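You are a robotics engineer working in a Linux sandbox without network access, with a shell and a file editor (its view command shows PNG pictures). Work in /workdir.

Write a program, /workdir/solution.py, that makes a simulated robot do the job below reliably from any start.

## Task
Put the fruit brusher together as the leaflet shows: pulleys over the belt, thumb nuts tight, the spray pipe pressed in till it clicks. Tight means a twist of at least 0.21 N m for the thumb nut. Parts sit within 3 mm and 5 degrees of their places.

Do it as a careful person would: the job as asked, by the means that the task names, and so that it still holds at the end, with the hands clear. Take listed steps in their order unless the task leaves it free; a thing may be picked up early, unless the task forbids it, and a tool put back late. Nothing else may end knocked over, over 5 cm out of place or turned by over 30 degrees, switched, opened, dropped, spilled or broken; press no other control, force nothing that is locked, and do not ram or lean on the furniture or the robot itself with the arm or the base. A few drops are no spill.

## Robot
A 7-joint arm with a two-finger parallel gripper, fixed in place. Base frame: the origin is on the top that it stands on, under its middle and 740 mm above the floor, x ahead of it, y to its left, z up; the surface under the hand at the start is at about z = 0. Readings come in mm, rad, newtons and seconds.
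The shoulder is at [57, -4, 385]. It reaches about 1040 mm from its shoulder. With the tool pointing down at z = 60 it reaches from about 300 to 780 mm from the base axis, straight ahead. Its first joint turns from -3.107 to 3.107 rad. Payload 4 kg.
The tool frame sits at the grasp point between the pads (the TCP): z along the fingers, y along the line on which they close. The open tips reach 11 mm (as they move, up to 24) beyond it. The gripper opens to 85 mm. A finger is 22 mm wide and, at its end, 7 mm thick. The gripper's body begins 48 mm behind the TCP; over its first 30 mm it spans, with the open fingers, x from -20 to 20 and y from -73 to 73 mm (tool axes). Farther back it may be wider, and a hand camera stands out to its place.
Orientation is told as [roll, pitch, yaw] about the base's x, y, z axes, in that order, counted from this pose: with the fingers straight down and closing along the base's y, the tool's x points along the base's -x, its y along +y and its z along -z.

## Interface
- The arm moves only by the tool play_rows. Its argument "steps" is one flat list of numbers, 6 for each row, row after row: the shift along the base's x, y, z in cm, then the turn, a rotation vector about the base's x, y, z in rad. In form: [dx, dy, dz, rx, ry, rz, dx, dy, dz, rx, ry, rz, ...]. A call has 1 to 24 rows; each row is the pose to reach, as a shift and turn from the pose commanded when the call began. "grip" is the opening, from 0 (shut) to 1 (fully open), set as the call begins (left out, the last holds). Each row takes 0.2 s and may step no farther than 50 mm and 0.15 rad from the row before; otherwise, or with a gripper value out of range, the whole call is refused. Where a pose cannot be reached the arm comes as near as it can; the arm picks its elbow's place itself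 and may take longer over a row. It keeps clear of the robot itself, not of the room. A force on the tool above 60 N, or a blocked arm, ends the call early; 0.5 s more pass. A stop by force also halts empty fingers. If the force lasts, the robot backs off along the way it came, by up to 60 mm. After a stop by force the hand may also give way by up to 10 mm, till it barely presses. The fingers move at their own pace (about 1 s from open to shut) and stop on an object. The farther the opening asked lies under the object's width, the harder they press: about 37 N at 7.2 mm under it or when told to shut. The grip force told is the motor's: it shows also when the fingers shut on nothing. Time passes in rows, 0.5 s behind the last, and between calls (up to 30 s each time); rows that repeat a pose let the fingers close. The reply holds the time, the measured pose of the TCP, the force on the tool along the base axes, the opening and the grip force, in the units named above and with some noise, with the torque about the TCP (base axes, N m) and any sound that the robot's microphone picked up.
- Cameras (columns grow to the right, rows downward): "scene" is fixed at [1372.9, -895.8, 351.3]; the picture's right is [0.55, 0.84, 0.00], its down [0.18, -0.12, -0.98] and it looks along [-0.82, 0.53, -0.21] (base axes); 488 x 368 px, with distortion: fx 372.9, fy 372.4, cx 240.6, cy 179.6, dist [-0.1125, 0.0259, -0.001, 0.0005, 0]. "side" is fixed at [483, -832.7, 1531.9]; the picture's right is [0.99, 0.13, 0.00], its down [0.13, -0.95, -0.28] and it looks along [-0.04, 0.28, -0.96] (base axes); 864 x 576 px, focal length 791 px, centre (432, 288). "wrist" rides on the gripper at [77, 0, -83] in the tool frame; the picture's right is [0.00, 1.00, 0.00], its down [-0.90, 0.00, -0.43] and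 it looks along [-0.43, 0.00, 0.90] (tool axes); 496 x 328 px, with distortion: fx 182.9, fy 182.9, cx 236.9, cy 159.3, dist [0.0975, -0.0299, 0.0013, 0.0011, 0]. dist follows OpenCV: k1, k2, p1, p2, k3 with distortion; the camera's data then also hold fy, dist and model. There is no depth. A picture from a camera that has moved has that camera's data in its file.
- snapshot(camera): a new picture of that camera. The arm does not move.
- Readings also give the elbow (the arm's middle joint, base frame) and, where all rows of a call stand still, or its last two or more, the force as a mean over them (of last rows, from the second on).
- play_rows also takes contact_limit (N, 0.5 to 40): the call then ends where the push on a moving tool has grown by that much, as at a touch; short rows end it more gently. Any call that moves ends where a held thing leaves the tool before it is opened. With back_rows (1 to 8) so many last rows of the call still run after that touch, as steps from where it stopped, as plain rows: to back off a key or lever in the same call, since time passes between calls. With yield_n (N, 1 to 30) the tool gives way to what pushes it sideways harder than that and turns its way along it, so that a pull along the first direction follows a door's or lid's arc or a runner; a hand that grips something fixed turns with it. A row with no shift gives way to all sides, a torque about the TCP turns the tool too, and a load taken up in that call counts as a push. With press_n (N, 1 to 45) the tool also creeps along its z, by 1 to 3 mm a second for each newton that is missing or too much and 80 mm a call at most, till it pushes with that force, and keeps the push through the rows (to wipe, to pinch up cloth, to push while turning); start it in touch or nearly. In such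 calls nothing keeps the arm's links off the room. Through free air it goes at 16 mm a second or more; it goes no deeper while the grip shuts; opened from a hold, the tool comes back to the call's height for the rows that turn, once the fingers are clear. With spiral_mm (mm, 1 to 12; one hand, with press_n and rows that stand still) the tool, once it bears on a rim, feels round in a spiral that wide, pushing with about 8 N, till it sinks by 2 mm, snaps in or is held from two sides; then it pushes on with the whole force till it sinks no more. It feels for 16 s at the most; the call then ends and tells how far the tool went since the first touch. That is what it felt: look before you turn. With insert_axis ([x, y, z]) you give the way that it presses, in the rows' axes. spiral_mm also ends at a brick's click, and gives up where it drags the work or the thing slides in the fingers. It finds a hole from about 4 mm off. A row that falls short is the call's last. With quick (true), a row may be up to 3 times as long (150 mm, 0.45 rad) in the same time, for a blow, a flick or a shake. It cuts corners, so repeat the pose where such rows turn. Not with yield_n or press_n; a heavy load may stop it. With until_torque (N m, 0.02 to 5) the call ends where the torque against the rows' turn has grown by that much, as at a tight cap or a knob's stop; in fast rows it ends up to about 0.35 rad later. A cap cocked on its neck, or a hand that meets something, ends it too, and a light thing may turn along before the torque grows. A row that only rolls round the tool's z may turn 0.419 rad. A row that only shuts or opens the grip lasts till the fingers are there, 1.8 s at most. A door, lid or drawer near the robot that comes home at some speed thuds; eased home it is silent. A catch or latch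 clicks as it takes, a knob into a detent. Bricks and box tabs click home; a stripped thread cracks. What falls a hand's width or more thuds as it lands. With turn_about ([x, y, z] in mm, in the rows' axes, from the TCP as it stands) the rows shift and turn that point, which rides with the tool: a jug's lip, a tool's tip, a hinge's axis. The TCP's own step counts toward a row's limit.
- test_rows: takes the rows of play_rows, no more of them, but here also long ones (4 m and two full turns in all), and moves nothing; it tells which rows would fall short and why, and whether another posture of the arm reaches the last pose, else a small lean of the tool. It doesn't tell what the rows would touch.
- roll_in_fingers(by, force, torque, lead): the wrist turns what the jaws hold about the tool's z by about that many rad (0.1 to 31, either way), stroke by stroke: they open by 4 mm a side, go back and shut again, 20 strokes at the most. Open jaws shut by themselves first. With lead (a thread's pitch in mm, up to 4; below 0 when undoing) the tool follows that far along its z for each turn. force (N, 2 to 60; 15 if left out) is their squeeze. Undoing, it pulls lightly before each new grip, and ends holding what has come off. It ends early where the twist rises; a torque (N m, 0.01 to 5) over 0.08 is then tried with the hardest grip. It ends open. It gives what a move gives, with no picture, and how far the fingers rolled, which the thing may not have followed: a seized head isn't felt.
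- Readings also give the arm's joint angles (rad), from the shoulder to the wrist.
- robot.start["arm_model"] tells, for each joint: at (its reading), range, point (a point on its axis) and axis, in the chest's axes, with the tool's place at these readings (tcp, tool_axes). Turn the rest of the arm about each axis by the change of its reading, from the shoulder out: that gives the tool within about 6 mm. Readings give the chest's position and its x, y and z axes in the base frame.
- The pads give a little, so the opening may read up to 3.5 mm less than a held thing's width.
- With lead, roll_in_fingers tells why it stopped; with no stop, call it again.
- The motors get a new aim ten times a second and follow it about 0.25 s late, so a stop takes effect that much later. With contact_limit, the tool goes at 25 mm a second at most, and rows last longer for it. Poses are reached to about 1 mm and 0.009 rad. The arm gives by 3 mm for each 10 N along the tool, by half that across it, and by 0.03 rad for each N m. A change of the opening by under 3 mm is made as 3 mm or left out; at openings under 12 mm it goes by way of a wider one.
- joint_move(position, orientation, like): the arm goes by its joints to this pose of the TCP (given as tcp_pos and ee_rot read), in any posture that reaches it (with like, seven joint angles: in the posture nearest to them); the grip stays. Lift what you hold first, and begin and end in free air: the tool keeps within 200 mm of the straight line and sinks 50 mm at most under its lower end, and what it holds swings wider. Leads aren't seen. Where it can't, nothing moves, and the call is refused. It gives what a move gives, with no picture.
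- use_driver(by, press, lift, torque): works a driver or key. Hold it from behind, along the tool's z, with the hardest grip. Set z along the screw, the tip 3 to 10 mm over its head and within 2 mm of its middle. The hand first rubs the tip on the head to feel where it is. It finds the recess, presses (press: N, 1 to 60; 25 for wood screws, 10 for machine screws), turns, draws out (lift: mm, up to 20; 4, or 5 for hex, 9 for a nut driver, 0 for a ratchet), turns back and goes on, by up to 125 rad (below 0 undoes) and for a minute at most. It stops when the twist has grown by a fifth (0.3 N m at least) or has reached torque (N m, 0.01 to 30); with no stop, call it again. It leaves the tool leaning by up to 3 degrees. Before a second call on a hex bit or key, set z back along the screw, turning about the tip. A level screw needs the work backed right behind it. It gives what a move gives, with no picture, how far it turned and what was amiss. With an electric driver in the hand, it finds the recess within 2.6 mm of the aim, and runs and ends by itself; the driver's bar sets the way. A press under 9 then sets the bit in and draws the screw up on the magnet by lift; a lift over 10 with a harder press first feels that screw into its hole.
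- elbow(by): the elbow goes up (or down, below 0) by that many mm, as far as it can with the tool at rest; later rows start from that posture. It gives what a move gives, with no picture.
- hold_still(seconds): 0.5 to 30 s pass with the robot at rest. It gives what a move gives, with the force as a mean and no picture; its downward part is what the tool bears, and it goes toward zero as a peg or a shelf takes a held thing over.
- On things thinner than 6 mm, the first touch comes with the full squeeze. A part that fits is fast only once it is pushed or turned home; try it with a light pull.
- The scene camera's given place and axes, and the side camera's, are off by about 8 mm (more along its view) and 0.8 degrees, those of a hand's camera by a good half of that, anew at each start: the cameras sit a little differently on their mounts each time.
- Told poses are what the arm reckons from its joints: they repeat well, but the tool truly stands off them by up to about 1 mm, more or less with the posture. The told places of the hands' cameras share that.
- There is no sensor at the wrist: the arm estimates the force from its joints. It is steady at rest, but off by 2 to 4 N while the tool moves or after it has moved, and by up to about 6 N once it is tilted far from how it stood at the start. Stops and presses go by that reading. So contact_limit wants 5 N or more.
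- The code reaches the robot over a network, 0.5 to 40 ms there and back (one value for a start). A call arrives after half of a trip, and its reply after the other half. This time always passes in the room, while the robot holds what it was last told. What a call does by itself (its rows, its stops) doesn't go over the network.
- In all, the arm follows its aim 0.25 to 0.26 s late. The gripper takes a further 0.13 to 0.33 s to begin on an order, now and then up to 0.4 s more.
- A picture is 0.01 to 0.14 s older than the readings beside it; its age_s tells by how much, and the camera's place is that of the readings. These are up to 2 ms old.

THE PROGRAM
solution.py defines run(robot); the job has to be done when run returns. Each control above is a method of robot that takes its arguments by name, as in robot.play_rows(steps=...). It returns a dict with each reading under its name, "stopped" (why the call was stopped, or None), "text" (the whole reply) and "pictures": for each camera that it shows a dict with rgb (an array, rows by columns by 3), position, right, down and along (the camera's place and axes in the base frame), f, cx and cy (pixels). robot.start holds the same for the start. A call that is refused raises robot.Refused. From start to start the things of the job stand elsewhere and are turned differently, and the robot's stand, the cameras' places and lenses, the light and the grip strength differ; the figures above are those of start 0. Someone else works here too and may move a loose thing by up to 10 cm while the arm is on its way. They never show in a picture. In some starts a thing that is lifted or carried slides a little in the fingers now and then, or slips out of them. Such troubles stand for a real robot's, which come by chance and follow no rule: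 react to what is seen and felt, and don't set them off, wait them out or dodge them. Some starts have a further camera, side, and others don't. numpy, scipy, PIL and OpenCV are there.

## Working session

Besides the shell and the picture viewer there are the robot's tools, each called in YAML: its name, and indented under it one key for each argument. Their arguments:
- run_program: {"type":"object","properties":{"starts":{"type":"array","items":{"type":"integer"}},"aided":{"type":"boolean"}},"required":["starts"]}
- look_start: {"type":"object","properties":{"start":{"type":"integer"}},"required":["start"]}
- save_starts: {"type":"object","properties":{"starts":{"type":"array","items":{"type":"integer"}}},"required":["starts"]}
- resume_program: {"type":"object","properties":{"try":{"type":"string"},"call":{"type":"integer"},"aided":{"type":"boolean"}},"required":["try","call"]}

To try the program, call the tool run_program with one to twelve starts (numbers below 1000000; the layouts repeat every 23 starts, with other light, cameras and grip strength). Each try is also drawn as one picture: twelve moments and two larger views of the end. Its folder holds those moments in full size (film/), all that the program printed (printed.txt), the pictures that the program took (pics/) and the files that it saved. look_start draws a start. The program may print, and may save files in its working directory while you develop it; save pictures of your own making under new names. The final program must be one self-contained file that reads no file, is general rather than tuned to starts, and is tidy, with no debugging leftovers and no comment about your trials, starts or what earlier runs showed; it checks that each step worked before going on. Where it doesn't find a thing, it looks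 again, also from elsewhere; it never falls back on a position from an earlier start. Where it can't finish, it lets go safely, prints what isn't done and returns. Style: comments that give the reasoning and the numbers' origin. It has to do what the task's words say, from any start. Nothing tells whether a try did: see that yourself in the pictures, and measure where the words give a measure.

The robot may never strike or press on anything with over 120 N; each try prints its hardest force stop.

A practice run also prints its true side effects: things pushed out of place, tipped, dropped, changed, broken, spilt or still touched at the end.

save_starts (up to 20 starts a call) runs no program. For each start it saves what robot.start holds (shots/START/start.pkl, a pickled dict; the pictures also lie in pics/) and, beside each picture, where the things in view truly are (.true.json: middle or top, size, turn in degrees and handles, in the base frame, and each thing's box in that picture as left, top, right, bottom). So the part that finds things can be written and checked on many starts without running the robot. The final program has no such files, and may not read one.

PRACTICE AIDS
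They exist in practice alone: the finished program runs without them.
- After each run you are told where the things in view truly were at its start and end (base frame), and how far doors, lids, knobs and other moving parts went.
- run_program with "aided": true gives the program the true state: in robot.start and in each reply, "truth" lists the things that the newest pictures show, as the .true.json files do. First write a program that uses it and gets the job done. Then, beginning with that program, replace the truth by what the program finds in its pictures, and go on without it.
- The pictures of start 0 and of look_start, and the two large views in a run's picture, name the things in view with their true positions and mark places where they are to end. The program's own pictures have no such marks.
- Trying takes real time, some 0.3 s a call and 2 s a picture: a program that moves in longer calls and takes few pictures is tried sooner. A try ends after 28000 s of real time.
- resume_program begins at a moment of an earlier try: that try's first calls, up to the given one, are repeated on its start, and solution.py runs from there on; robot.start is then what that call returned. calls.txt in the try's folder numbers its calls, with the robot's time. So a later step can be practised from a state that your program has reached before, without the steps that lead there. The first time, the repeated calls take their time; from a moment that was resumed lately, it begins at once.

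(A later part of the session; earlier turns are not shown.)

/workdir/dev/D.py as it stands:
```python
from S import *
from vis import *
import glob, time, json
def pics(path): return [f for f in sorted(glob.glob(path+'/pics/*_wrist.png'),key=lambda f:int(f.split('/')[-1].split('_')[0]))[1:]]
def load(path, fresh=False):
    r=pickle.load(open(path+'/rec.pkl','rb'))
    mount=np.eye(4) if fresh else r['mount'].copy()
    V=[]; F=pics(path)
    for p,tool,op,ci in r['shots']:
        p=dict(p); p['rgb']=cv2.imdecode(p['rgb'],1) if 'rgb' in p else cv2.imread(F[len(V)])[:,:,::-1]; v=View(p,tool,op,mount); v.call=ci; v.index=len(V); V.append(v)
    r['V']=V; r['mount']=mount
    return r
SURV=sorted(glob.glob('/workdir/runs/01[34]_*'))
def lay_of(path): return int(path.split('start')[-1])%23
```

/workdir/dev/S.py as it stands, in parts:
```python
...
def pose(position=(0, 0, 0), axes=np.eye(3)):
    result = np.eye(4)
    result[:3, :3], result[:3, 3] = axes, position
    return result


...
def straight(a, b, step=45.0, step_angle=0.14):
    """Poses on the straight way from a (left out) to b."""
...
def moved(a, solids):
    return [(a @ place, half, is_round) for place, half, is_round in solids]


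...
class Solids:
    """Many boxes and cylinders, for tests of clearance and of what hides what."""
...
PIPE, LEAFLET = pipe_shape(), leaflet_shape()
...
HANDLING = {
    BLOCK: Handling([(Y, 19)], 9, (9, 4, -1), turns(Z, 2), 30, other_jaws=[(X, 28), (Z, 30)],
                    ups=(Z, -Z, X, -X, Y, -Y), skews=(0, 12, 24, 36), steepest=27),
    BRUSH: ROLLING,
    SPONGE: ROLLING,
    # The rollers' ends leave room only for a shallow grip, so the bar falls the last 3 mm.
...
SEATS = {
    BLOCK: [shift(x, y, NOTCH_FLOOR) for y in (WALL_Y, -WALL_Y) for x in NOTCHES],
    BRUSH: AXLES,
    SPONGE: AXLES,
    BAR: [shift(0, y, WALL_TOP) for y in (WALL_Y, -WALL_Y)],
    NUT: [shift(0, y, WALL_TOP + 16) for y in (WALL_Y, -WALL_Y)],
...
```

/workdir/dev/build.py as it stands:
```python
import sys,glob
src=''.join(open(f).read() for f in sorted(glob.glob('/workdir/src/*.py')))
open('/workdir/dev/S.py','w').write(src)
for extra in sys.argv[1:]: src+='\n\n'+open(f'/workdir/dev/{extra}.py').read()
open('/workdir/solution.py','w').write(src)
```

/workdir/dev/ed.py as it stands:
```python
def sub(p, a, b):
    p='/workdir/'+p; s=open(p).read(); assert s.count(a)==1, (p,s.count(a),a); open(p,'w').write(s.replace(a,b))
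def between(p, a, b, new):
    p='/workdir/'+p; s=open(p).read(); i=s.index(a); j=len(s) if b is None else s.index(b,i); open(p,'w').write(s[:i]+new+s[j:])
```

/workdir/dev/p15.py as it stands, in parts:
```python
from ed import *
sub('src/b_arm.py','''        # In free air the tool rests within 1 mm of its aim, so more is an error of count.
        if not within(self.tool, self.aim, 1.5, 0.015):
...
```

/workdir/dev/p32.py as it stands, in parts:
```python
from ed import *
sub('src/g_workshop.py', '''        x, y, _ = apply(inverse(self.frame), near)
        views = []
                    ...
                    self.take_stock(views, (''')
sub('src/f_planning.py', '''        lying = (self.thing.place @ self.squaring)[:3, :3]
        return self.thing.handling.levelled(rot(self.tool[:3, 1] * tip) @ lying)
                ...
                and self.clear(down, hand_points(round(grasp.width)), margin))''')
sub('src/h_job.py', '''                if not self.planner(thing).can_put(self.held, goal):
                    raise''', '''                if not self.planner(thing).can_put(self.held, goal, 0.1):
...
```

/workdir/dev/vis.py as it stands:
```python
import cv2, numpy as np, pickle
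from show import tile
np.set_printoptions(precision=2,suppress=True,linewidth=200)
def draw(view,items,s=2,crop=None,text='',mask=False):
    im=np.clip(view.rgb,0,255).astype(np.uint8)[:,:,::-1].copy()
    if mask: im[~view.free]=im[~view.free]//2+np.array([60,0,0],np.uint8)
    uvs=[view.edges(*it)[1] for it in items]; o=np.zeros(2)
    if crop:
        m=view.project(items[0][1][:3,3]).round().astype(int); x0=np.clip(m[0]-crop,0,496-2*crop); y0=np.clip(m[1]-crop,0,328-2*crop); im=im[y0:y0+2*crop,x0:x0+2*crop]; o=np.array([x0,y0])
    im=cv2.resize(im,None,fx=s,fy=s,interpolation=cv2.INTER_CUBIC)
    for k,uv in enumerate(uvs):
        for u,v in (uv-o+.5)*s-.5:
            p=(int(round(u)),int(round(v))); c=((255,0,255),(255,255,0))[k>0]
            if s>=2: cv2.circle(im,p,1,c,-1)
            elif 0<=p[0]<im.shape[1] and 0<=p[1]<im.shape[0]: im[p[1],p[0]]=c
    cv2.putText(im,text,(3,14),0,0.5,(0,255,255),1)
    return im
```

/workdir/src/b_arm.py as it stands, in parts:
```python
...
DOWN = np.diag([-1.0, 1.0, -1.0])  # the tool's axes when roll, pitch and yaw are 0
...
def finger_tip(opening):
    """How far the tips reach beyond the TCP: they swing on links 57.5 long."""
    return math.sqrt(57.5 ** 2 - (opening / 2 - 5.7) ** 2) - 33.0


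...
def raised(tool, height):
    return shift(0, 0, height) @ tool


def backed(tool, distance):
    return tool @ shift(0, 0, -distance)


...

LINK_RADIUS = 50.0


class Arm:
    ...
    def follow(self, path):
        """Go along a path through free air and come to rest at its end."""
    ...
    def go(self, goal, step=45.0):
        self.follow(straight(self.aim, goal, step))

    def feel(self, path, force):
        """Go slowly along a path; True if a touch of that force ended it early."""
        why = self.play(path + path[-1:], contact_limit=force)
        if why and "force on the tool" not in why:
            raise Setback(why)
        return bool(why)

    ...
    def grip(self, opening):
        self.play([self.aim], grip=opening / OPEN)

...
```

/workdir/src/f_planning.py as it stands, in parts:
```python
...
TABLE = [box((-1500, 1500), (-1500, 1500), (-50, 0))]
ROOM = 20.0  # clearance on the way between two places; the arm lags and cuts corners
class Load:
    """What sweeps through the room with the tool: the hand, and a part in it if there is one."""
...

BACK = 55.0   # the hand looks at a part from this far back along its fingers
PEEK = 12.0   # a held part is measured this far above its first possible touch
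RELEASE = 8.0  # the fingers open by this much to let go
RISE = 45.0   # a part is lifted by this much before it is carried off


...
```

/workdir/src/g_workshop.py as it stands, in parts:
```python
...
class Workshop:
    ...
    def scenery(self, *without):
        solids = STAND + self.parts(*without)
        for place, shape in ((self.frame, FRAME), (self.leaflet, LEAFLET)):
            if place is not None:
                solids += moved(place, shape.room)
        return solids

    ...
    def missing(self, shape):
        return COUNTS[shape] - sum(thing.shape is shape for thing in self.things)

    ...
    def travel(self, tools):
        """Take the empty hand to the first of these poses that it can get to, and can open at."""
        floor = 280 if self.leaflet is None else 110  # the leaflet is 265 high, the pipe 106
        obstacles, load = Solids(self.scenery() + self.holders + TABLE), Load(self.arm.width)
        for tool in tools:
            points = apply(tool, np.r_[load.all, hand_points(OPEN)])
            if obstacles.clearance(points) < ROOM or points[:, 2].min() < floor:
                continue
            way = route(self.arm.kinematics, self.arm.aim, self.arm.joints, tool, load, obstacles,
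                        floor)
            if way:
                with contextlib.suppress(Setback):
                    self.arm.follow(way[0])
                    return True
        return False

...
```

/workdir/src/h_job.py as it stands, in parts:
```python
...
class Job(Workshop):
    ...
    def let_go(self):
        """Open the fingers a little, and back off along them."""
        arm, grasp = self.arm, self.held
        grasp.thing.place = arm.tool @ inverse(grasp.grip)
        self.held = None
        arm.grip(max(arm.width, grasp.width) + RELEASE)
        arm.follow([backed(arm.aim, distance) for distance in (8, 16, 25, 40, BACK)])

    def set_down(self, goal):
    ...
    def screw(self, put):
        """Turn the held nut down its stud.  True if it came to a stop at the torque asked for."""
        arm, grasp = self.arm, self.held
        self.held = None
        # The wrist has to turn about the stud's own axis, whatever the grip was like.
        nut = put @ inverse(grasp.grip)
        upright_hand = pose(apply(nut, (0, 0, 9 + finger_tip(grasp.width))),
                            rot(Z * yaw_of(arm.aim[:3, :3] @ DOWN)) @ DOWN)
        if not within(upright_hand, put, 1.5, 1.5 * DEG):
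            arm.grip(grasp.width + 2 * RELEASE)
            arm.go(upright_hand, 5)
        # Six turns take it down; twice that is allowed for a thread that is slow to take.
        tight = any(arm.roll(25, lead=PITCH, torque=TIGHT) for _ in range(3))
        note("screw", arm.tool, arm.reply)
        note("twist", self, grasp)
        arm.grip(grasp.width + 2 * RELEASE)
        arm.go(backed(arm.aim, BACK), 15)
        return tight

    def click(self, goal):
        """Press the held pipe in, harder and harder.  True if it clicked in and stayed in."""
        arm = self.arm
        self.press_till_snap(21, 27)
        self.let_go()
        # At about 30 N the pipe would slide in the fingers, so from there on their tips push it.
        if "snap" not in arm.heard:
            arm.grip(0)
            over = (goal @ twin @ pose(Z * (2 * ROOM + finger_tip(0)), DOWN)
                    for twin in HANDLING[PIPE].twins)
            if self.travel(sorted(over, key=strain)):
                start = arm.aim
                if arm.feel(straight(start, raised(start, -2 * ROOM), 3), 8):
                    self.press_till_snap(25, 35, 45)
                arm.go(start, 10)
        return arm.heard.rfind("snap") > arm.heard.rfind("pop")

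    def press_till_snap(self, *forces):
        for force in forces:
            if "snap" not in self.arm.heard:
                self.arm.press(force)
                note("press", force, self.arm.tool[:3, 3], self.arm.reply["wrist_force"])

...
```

View /workdir/runs/050_start1159/film.png

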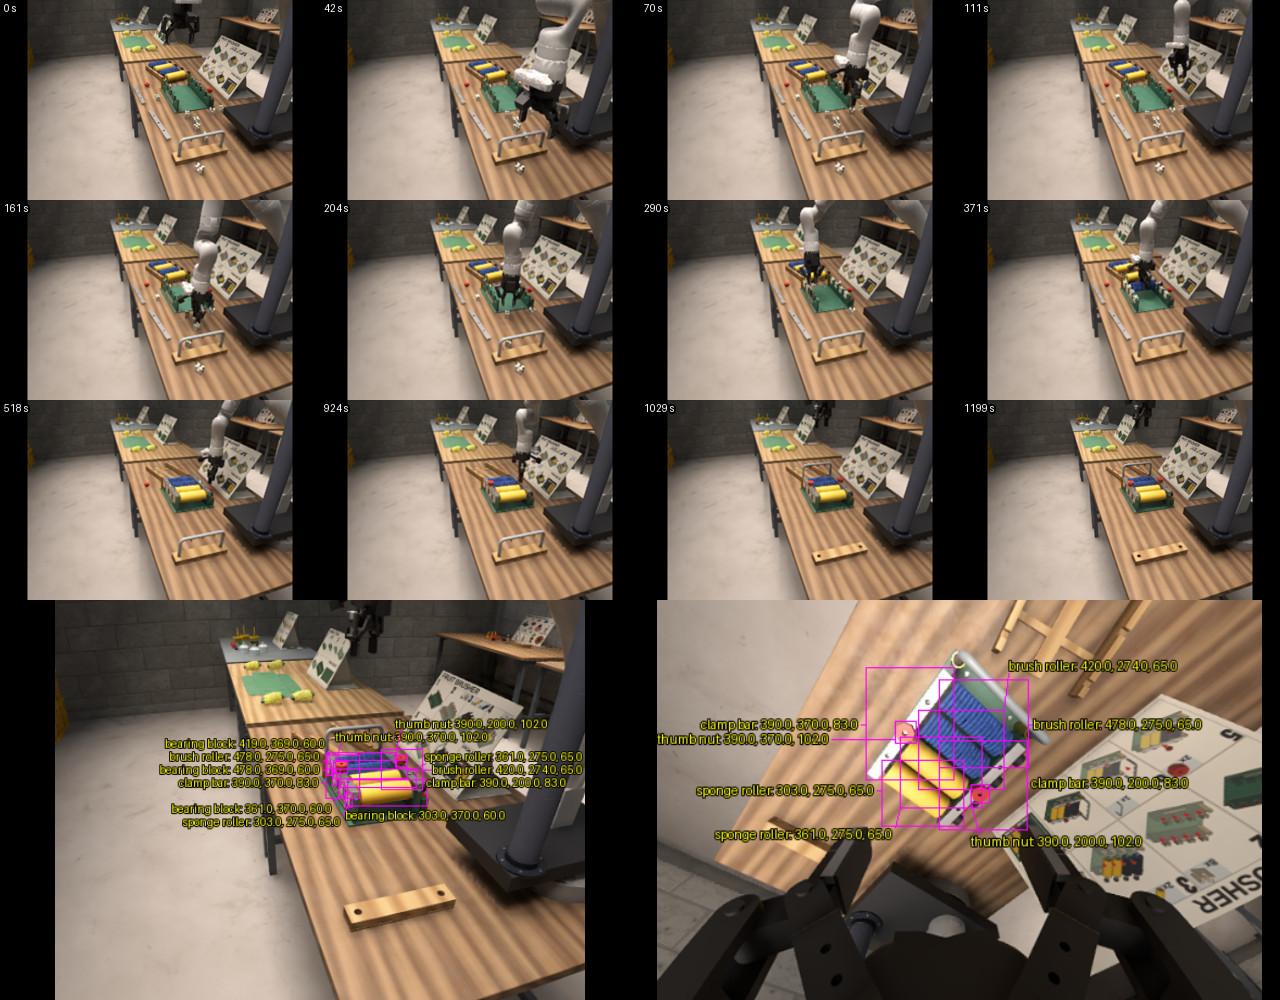

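```bash
cd /workdir/dev; python - <<'EOF'
from D import load
import numpy as np
np.set_printoptions(precision=2,suppress=True,linewidth=200)
r=load('/workdir/runs/050_start1159')
for c in r['calls']:
    if 330<=c['c']<=358: print(c['c'],round(c['t'],1),c['n'],c['o'],c['tool'][:3,3],c['goal'][:3,3],c['q'],(c['why'] or '')[:60])
print(r['start']['arm_model']['range'])
EOF
grep -l "out of reach" /workdir/runs/0[34]*/log.txt; grep -h "out of reach" /workdir/runs/0[34]*/log.txt | head -20; sed -n 348,354p /workdir/runs/050_start1159/calls.txt
```

```text
330 924.7 1 {'grip': 0.5376470588235295} [390.  200.4 124.2] [390.  200.4 124.3] [ 0.98  0.72  0.61  2.07 -0.74  0.58 -1.88] 
331 926.2 5 {} [389.8 201.2 179.8] [389.88 201.02 179.3 ] [ 1.07  0.61  0.74  2.04 -0.6   0.72 -1.99] 
333 928.5 1 {'grip': 0.3411764705882353} [389.8 201.  179.5] [389.88 201.02 179.3 ] [ 1.07  0.61  0.74  2.04 -0.6   0.72 -1.99] 
335 935.2 28 {} [  2.8 428.5 166.2] [  2.77 427.9  165.96] [ 1.23  0.85 -0.43  1.6  -0.02  1.03  0.09] 
337 936.2 2 {} [ -2.3 423.1 151.9] [ -1.8  423.23 151.69] [ 1.23  0.87 -0.43  1.63 -0.02  0.98  0.08] 
338 938.5 9 {'contact_limit': 12} [-14.9 412.9 115.2] [-14.93 412.76 115.39] [ 1.25  0.92 -0.42  1.68 -0.01  0.87  0.07] 
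339 939.9 1 {'grip': 0.0} [-14.8 413.  115.3] [-14.93 412.76 115.39] [ 1.25  0.92 -0.42  1.68 -0.01  0.87  0.07] 
340 942.6 11 {'contact_limit': 20} [-14.8 412.8 160.7] [-14.93 412.76 160.39] [ 1.24  0.83 -0.44  1.67 -0.03  0.96  0.06] 
341 946.7 18 {} [529.5 312.8 202.7] [529.38 312.72 202.69] [ 0.53  1.18 -0.27  0.62  0.25  1.8   0.93] 
343 949.0 2 {} [529.9 312.2 196.7] [530.34 312.33 196.93] [ 0.54  1.23 -0.27  0.53  0.25  1.86  0.95] 
344 951.7 11 {'contact_limit': 12} [530.1 313.  169.9] [530.34 312.33 168.43] [ 0.54  1.26 -0.26  0.56  0.25  1.81  0.95] 
345 953.0 4 {'press_n': 15, 'insert_axis': [0, 0, -1]} [531.4 313.6 169.7] [530.34 312.33 168.43] [ 0.55  1.27 -0.26  0.54  0.25  1.82  0.95] 
346 954.0 3 {'contact_limit': 0.5} [531.8 313.5 170. ] [530.34 312.33 166.43] [ 0.55  1.27 -0.26  0.53  0.25  1.83  0.95] stopped in row 3: the force on the tool changed by as much a
347 955.4 4 {'press_n': 21, 'insert_axis': [0, 0, -1]} [533.6 313.5 169.5] [531.8 313.5 170. ] [ 0.55  1.28 -0.26  0.52  0.25  1.83  0.95] 
348 956.2 3 {'contact_limit': 0.5} [532.1 313.1 169.5] [531.8 313.5 168. ] [ 0.55  1.27 -0.26  0.53  0.25  1.83  0.95] stopped in row 2: the force on the tool changed by as much a
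349 957.5 4 {'press_n': 27, 'insert_axis': [0, 0, -1]} [532.6 313.7 168.5] [532.1 313.1 169.5] [ 0.55  1.28 -0.26  0.52  0.25  1.83  0.95] 
350 958.4 3 {'contact_limit': 0.5} [531.3 313.5 168.6] [532.1 313.1 167.5] [ 0.55  1.27 -0.26  0.53  0.25  1.83  0.95] stopped in row 2: the force on the tool changed by as much a
351 960.0 1 {'grip': 0.23647058823529413} [531.2 313.4 168.4] [531.3 313.5 168.6] [ 0.55  1.27 -0.26  0.54  0.25  1.82  0.95] 
352 962.0 6 {} [546.6 326.3 211.1] [550.78 329.27 217.56] [0.61 1.33 0.02 0.22 0.02 2.05 1.04] out of reach
353 963.3 1 {'grip': 0.3411764705882353} [546.6 326.1 210.7] [546.6 326.3 211.1] [0.61 1.34 0.02 0.22 0.02 2.05 1.03] 
354 965.5 6 {} [501.7 328.3 218.6] [501.38 328.5  218.79] [0.98 0.74 0.19 1.5  0.38 0.92 0.45] 
356 972.4 8 {} [423.4 313.7 389.6] [423.02 314.03 390.  ] [ 0.83  0.42  0.18  1.38 -0.07  1.35  0.07] 
358 980.3 7 {} [542.  197.5 222.9] [542.13 197.19 223.12] [ 0.32  0.57 -0.1   1.74  0.09  0.62  0.72] 
[[-3.05433, 3.05433], [-2.19911, 2.19911], [-3.05433, 3.05433], [0.03491, 2.53073], [-3.05433, 3.05433], [-2.04204, 2.04204], [-3.05433, 3.05433]]
348 956.2 s play_rows
349 957.5 s play_rows
350 958.4 s play_rows
351 960.0 s play_rows
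352 962.0 s play_rows
353 963.3 s play_rows
354 965.5 s play_rows
```

```bash
cd /workdir/dev; cat > p33.py <<'EOF'
from ed import *
sub('src/b_arm.py', '''    def feel(self, path, force):''', '''    def back_off(self):
        """Draw the hand back along its fingers, gently at first, and as far as the arm allows."""
        with contextlib.suppress(Setback):
            self.follow([backed(self.aim, distance) for distance in (8, 16, 25, 40, BACK)])

    def feel(self, path, force):''')
sub('src/b_arm.py', '''LINK_RADIUS = 50.0
''', '''LINK_RADIUS = 50.0
BACK = 55.0  # the hand looks at a part from this far back along its fingers
''')
sub('src/f_planning.py', '''BACK = 55.0   # the hand looks at a part from this far back along its fingers
PEEK = 12.0   # a held part is measured this far above its first possible touch
RELEASE = 8.0  # the fingers open by this much to let go
RISE = 45.0   # a part is lifted by this much before it is carried off
''', '''PEEK = 12.0    # a held part is measured this far above its first possible touch
RELEASE = 8.0  # the fingers open by this much to let go
RISE = 45.0    # a part is lifted by this much before it is carried off
''')
sub('src/h_job.py', '''        arm.follow([backed(arm.aim, distance) for distance in (8, 16, 25, 40, BACK)])
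''', '''        arm.back_off()
''')
sub('src/h_job.py', '''        arm.go(backed(arm.aim, BACK), 15)
''', '''        arm.back_off()
''')
between('src/h_job.py', '    def click(self, goal):', '    def press_till_snap(', '''    def click(self, goal):
        """Press the held pipe in, harder and harder.  True if it clicked in and stayed in."""
        # At about 30 N the pipe would slide in the fingers, so from there on their tips push it.
        self.press_till_snap(21, 27)
        self.let_go()
        if "snap" not in self.arm.heard:
            with contextlib.suppress(Setback):
                self.push_home(goal)
        return self.arm.heard.rfind("snap") > self.arm.heard.rfind("pop")

    def push_home(self, goal):
        """Push on the middle of the pipe's crossbar, with the shut fingers set across it."""
        arm = self.arm
        arm.grip(0)
        over = (goal @ twin @ pose(Z * (2 * ROOM + finger_tip(0)), DOWN)
                for twin in HANDLING[PIPE].twins)
        if self.travel(sorted(over, key=strain)):
            if arm.feel(straight(arm.aim, raised(arm.aim, -2 * ROOM), 3), 8):
                self.press_till_snap(25, 35, 45)
            arm.back_off()

''')
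sub('src/g_workshop.py', '''        obstacles, load = Solids(self.scenery() + self.holders + TABLE), Load(self.arm.width)
''', '''        solids = self.scenery() + self.holders + TABLE
        if self.frame is not None and self.missing(PIPE):  # in its sockets it would stand higher
            solids += moved(self.frame @ SEATS[PIPE][0], PIPE.room)
        obstacles, load = Solids(solids), Load(self.arm.width)
''')
EOF
python p33.py; python build.py rec r_job; grep -B8 -A8 "SETBACK the fingers missed" /workdir/runs/050_start1158/log.txt | cut -c1-200;  grep -B3 -A12 "held thing left" /workdir/runs/050_start1151/log.txt /workdir/runs/050_start1152/log.txt | cut -d/ -f5- | cut -c1-190
```

```text
153s c95 v29   reloc bearing block 0.78 [ 0.  -0.1  0.2  0.   0.  -0. ]
163s c101 v30   held 0.90 [ 0.1 -0.6  0.  -0.   0.  -0. ] slid 0.90 [ 0.1 -0.6  0.  -0.1  0.1 -0. ] 
163s c101 v30   frame 0.85 [-0.3 -0.4 -0.   0.2 -0.1 -0.1]
167s c103 v30   insert 0 [0.5 0.3 0.8] [-1.6, -0.4, 3.6] 
170s c106 v31   frame 0.81 [-0.7 -0.4 -0.1  0.1 -0.  -0. ]
170s c106 v31   inspect 0.92 [ 0.5 -0.4  0.9 -0.5  0.4  0.4]
170s c106 v31 PLAN bearing block at [601.6 359.8  15.5] up 1 r650 lean 0>0 w19/37  to [ 29. -85.  45.] q3 -0.4
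174s c109 v32   reloc bearing block 0.87 [ 0.5  0.1 -0.4 -0.   0.  -0.5]
182s c114 v32 SETBACK the fingers missed a bearing block
194s c121 v35   reloc bearing block 0.77 [-0.2  0.1  0.1 -0.  -0.  -0.1]
194s c121 v35 PLAN bearing block at [581.6 276.1  15. ] up 1 r590 lean 0>0 w19/37  to [ 29. -85.  45.] q3 -0.2
199s c124 v36   reloc bearing block 0.85 [ 0.5 -0.2  0.1 -0.   0.  -0. ]
209s c130 v37   held 0.80 [ 0.4 -0.8 -0.6  0.  -0.   0. ] slid 0.81 [-0.  -0.7 -1.3  0.  -0.2  0. ] 
209s c130 v37   frame 0.87 [-0.5 -0.5 -0.1  0.2 -0.  -0.1]
214s c132 v37   insert 0 [0.6 0.1 0.8] [-1.6, 0.8, 4.2] 
217s c135 v38   frame 0.88 [-0.4 -0.3  0.2  0.1 -0.  -0.1]
217s c135 v38   inspect 0.82 [ 0.4 -0.3  0.6 -0.1  0.8  0.3]
log.txt-456s c262 v64   reloc clamp bar 1.00 [ 0.6  0.4 -0.2 -0.   0.  -0.1]
log.txt-456s c262 v64 PLAN clamp bar at [646.5 300.8   8. ] up 1 r659 lean 0>0 w20/38  to [  0. -85.  75.] q3 0.7
log.txt-459s c265 v65   reloc clamp bar 0.94 [ 0.7 -0.4 -0.2  0.  -0.  -0. ]
log.txt:464s c269 v65    DROP [646.6 299.9  77.9] 0.0 {'contact_limit': 20} stopped in row 11: the held thing left the tool; the commanded pose is now the measured one
log.txt:464s c269 v65 SETBACK stopped in row 11: the held thing left the tool; the commanded pose is now the measured one
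log.txt-476s c274 v67 PLAN clamp bar at [647.5 302.9   7.3] up 1 r661 lean 0>0 w20/38  to [  0. -85.  75.] q3 -0.6
log.txt-485s c278 v68   reloc clamp bar 1.00 [-1.4  0.   0.6 -0.   0.   0. ]
log.txt:490s c282 v68    DROP [648.4 302.8  77.8] 0.0 {'contact_limit': 20} stopped in row 11: the held thing left the tool; the commanded pose is now the measured one
log.txt:490s c282 v68 SETBACK stopped in row 11: the held thing left the tool; the commanded pose is now the measured one
log.txt-500s c287 v70 PLAN clamp bar at [647.6 303.    7.9] up 1 r661 lean 0>0 w20/38  to [  0. -85.  75.] q3 -0.2
log.txt-506s c290 v71   reloc clamp bar 1.00 [-0.9  0.2  0.   0.   0.  -0. ]
log.txt-516s c296 v72   held 0.87 [-1.  -0.2 -0.3 -0.   0.2 -0. ] slid 0.87 [-1.  -0.2 -0.3 -0.   0.2 -0. ] 
log.txt-516s c296 v72   frame 0.44 [ 0.1 -0.8  0.6  0.  -0.  -0.1]
log.txt-520s c298 v72   insert 0 [ 0.2  0.1 -1.5] [-1.5, -2.6, 1.1] 
log.txt-523s c301 v73   frame 0.82 [-0.4  0.2 -0.7  0.1  0.1  0. ]
log.txt-523s c301 v73   inspect 1.00 [ 0.1  0.2  0.6 -0.2  0.2  0. ]
log.txt-523s c301 v73 PLAN thumb nut at [ 511.3 -216.3   15.1] up 1 r500 lean 0>0 w29.7/49  to [  0. -85.  91.] q3 0.2
log.txt-527s c304 v74   reloc thumb nut 0.94 [-0.3  0.6 -0.1 -0.  -0.  -1. ]
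log.txt-537s c310 v75   held 0.72 [ 0.1 -0.2  0.2 -0.1 -0.1  0. ] slid 0.73 [ 0.3 -0.4  0.1 -0.5 -0.5 -0. ] 
log.txt-537s c310 v75   frame 0.96 [ 0.1 -0.4 -0.5  0.  -0.   0.1]
log.txt-540s c312 v75   insert 0 [ 0.1 -0.2  2. ] [-2.5, -2.8, 8.1] 
--
log.txt-149s c96 v29   inspect 0.94 [ 0.8  0.3  1.2 -0.2  0.1  0.4]
log.txt-149s c96 v29 PLAN bearing block at [619.1 239.6  14.9] up 1 r608 lean 0>0 w19/37  to [ 87. -85.  45.] q3 -0.2
log.txt-153s c99 v30   reloc bearing block 0.75 [-0.6  0.2  0.1  0.  -0.   0.3]
log.txt:160s c104 v30    DROP [611.8  89.  129.7] 0.0 {} stopped in row 6: the held thing left the tool; the commanded pose is now the measured one
log.txt:160s c104 v30 SETBACK stopped in row 6: the held thing left the tool; the commanded pose is now the measured one
log.txt-174s c111 v33   reloc bearing block 0.99 [-0.   0.   0.2  0.   0.4  0. ]
log.txt-174s c111 v33 PLAN bearing block at [657.9 188.6  15. ] up 1 r627 lean 0>0 w19/37  to [ 87. -85.  45.] q3 0.0
log.txt-179s c114 v34   reloc bearing block 0.93 [-0.5  0.3  0.1 -0.   0.   0.4]
log.txt-191s c120 v35   held 0.84 [-0.1 -0.2 -0.   0.  -0.1  0. ] slid 0.82 [-0.2 -0.3  0.4 -0.  -0.8  0. ] 
log.txt-191s c120 v35   frame 0.87 [ 0.4 -0.3  0.2  0.1 -0.  -0.1]
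log.txt-195s c122 v35   insert 0 [0.1 0.5 0.6] [-0.1, -0.5, 4.1] 
log.txt-198s c125 v36   frame 0.87 [ 0.3 -0.3  0.3  0.1 -0.  -0. ]
log.txt-198s c125 v36   inspect 0.95 [ 0.4  0.5  1.  -0.2  0.3 -0.2]
log.txt-198s c125 v36 PLAN bearing block at [585.4 127.8  15.8] up 0 r541 lean 0>0 w28/46  to ('table', array([523.9, 312.3,  12.5])) q3 -0.1
log.txt-204s c128 v37   reloc bearing block 0.90 [-0.1  0.1  0.3 -0.  -0.5 -0. ]
log.txt-213s c134 v38   held 0.79 [-0.6 -0.3  0.3  0.1 -0.  -0. ] slid 0.80 [-0.6 -0.4  0.2  0.3 -0.  -0.1] 
log.txt-220s c139 v39   reloc bearing block 0.81 [ 0.7  0.  -0.3  0.   0.3  0. ]
```

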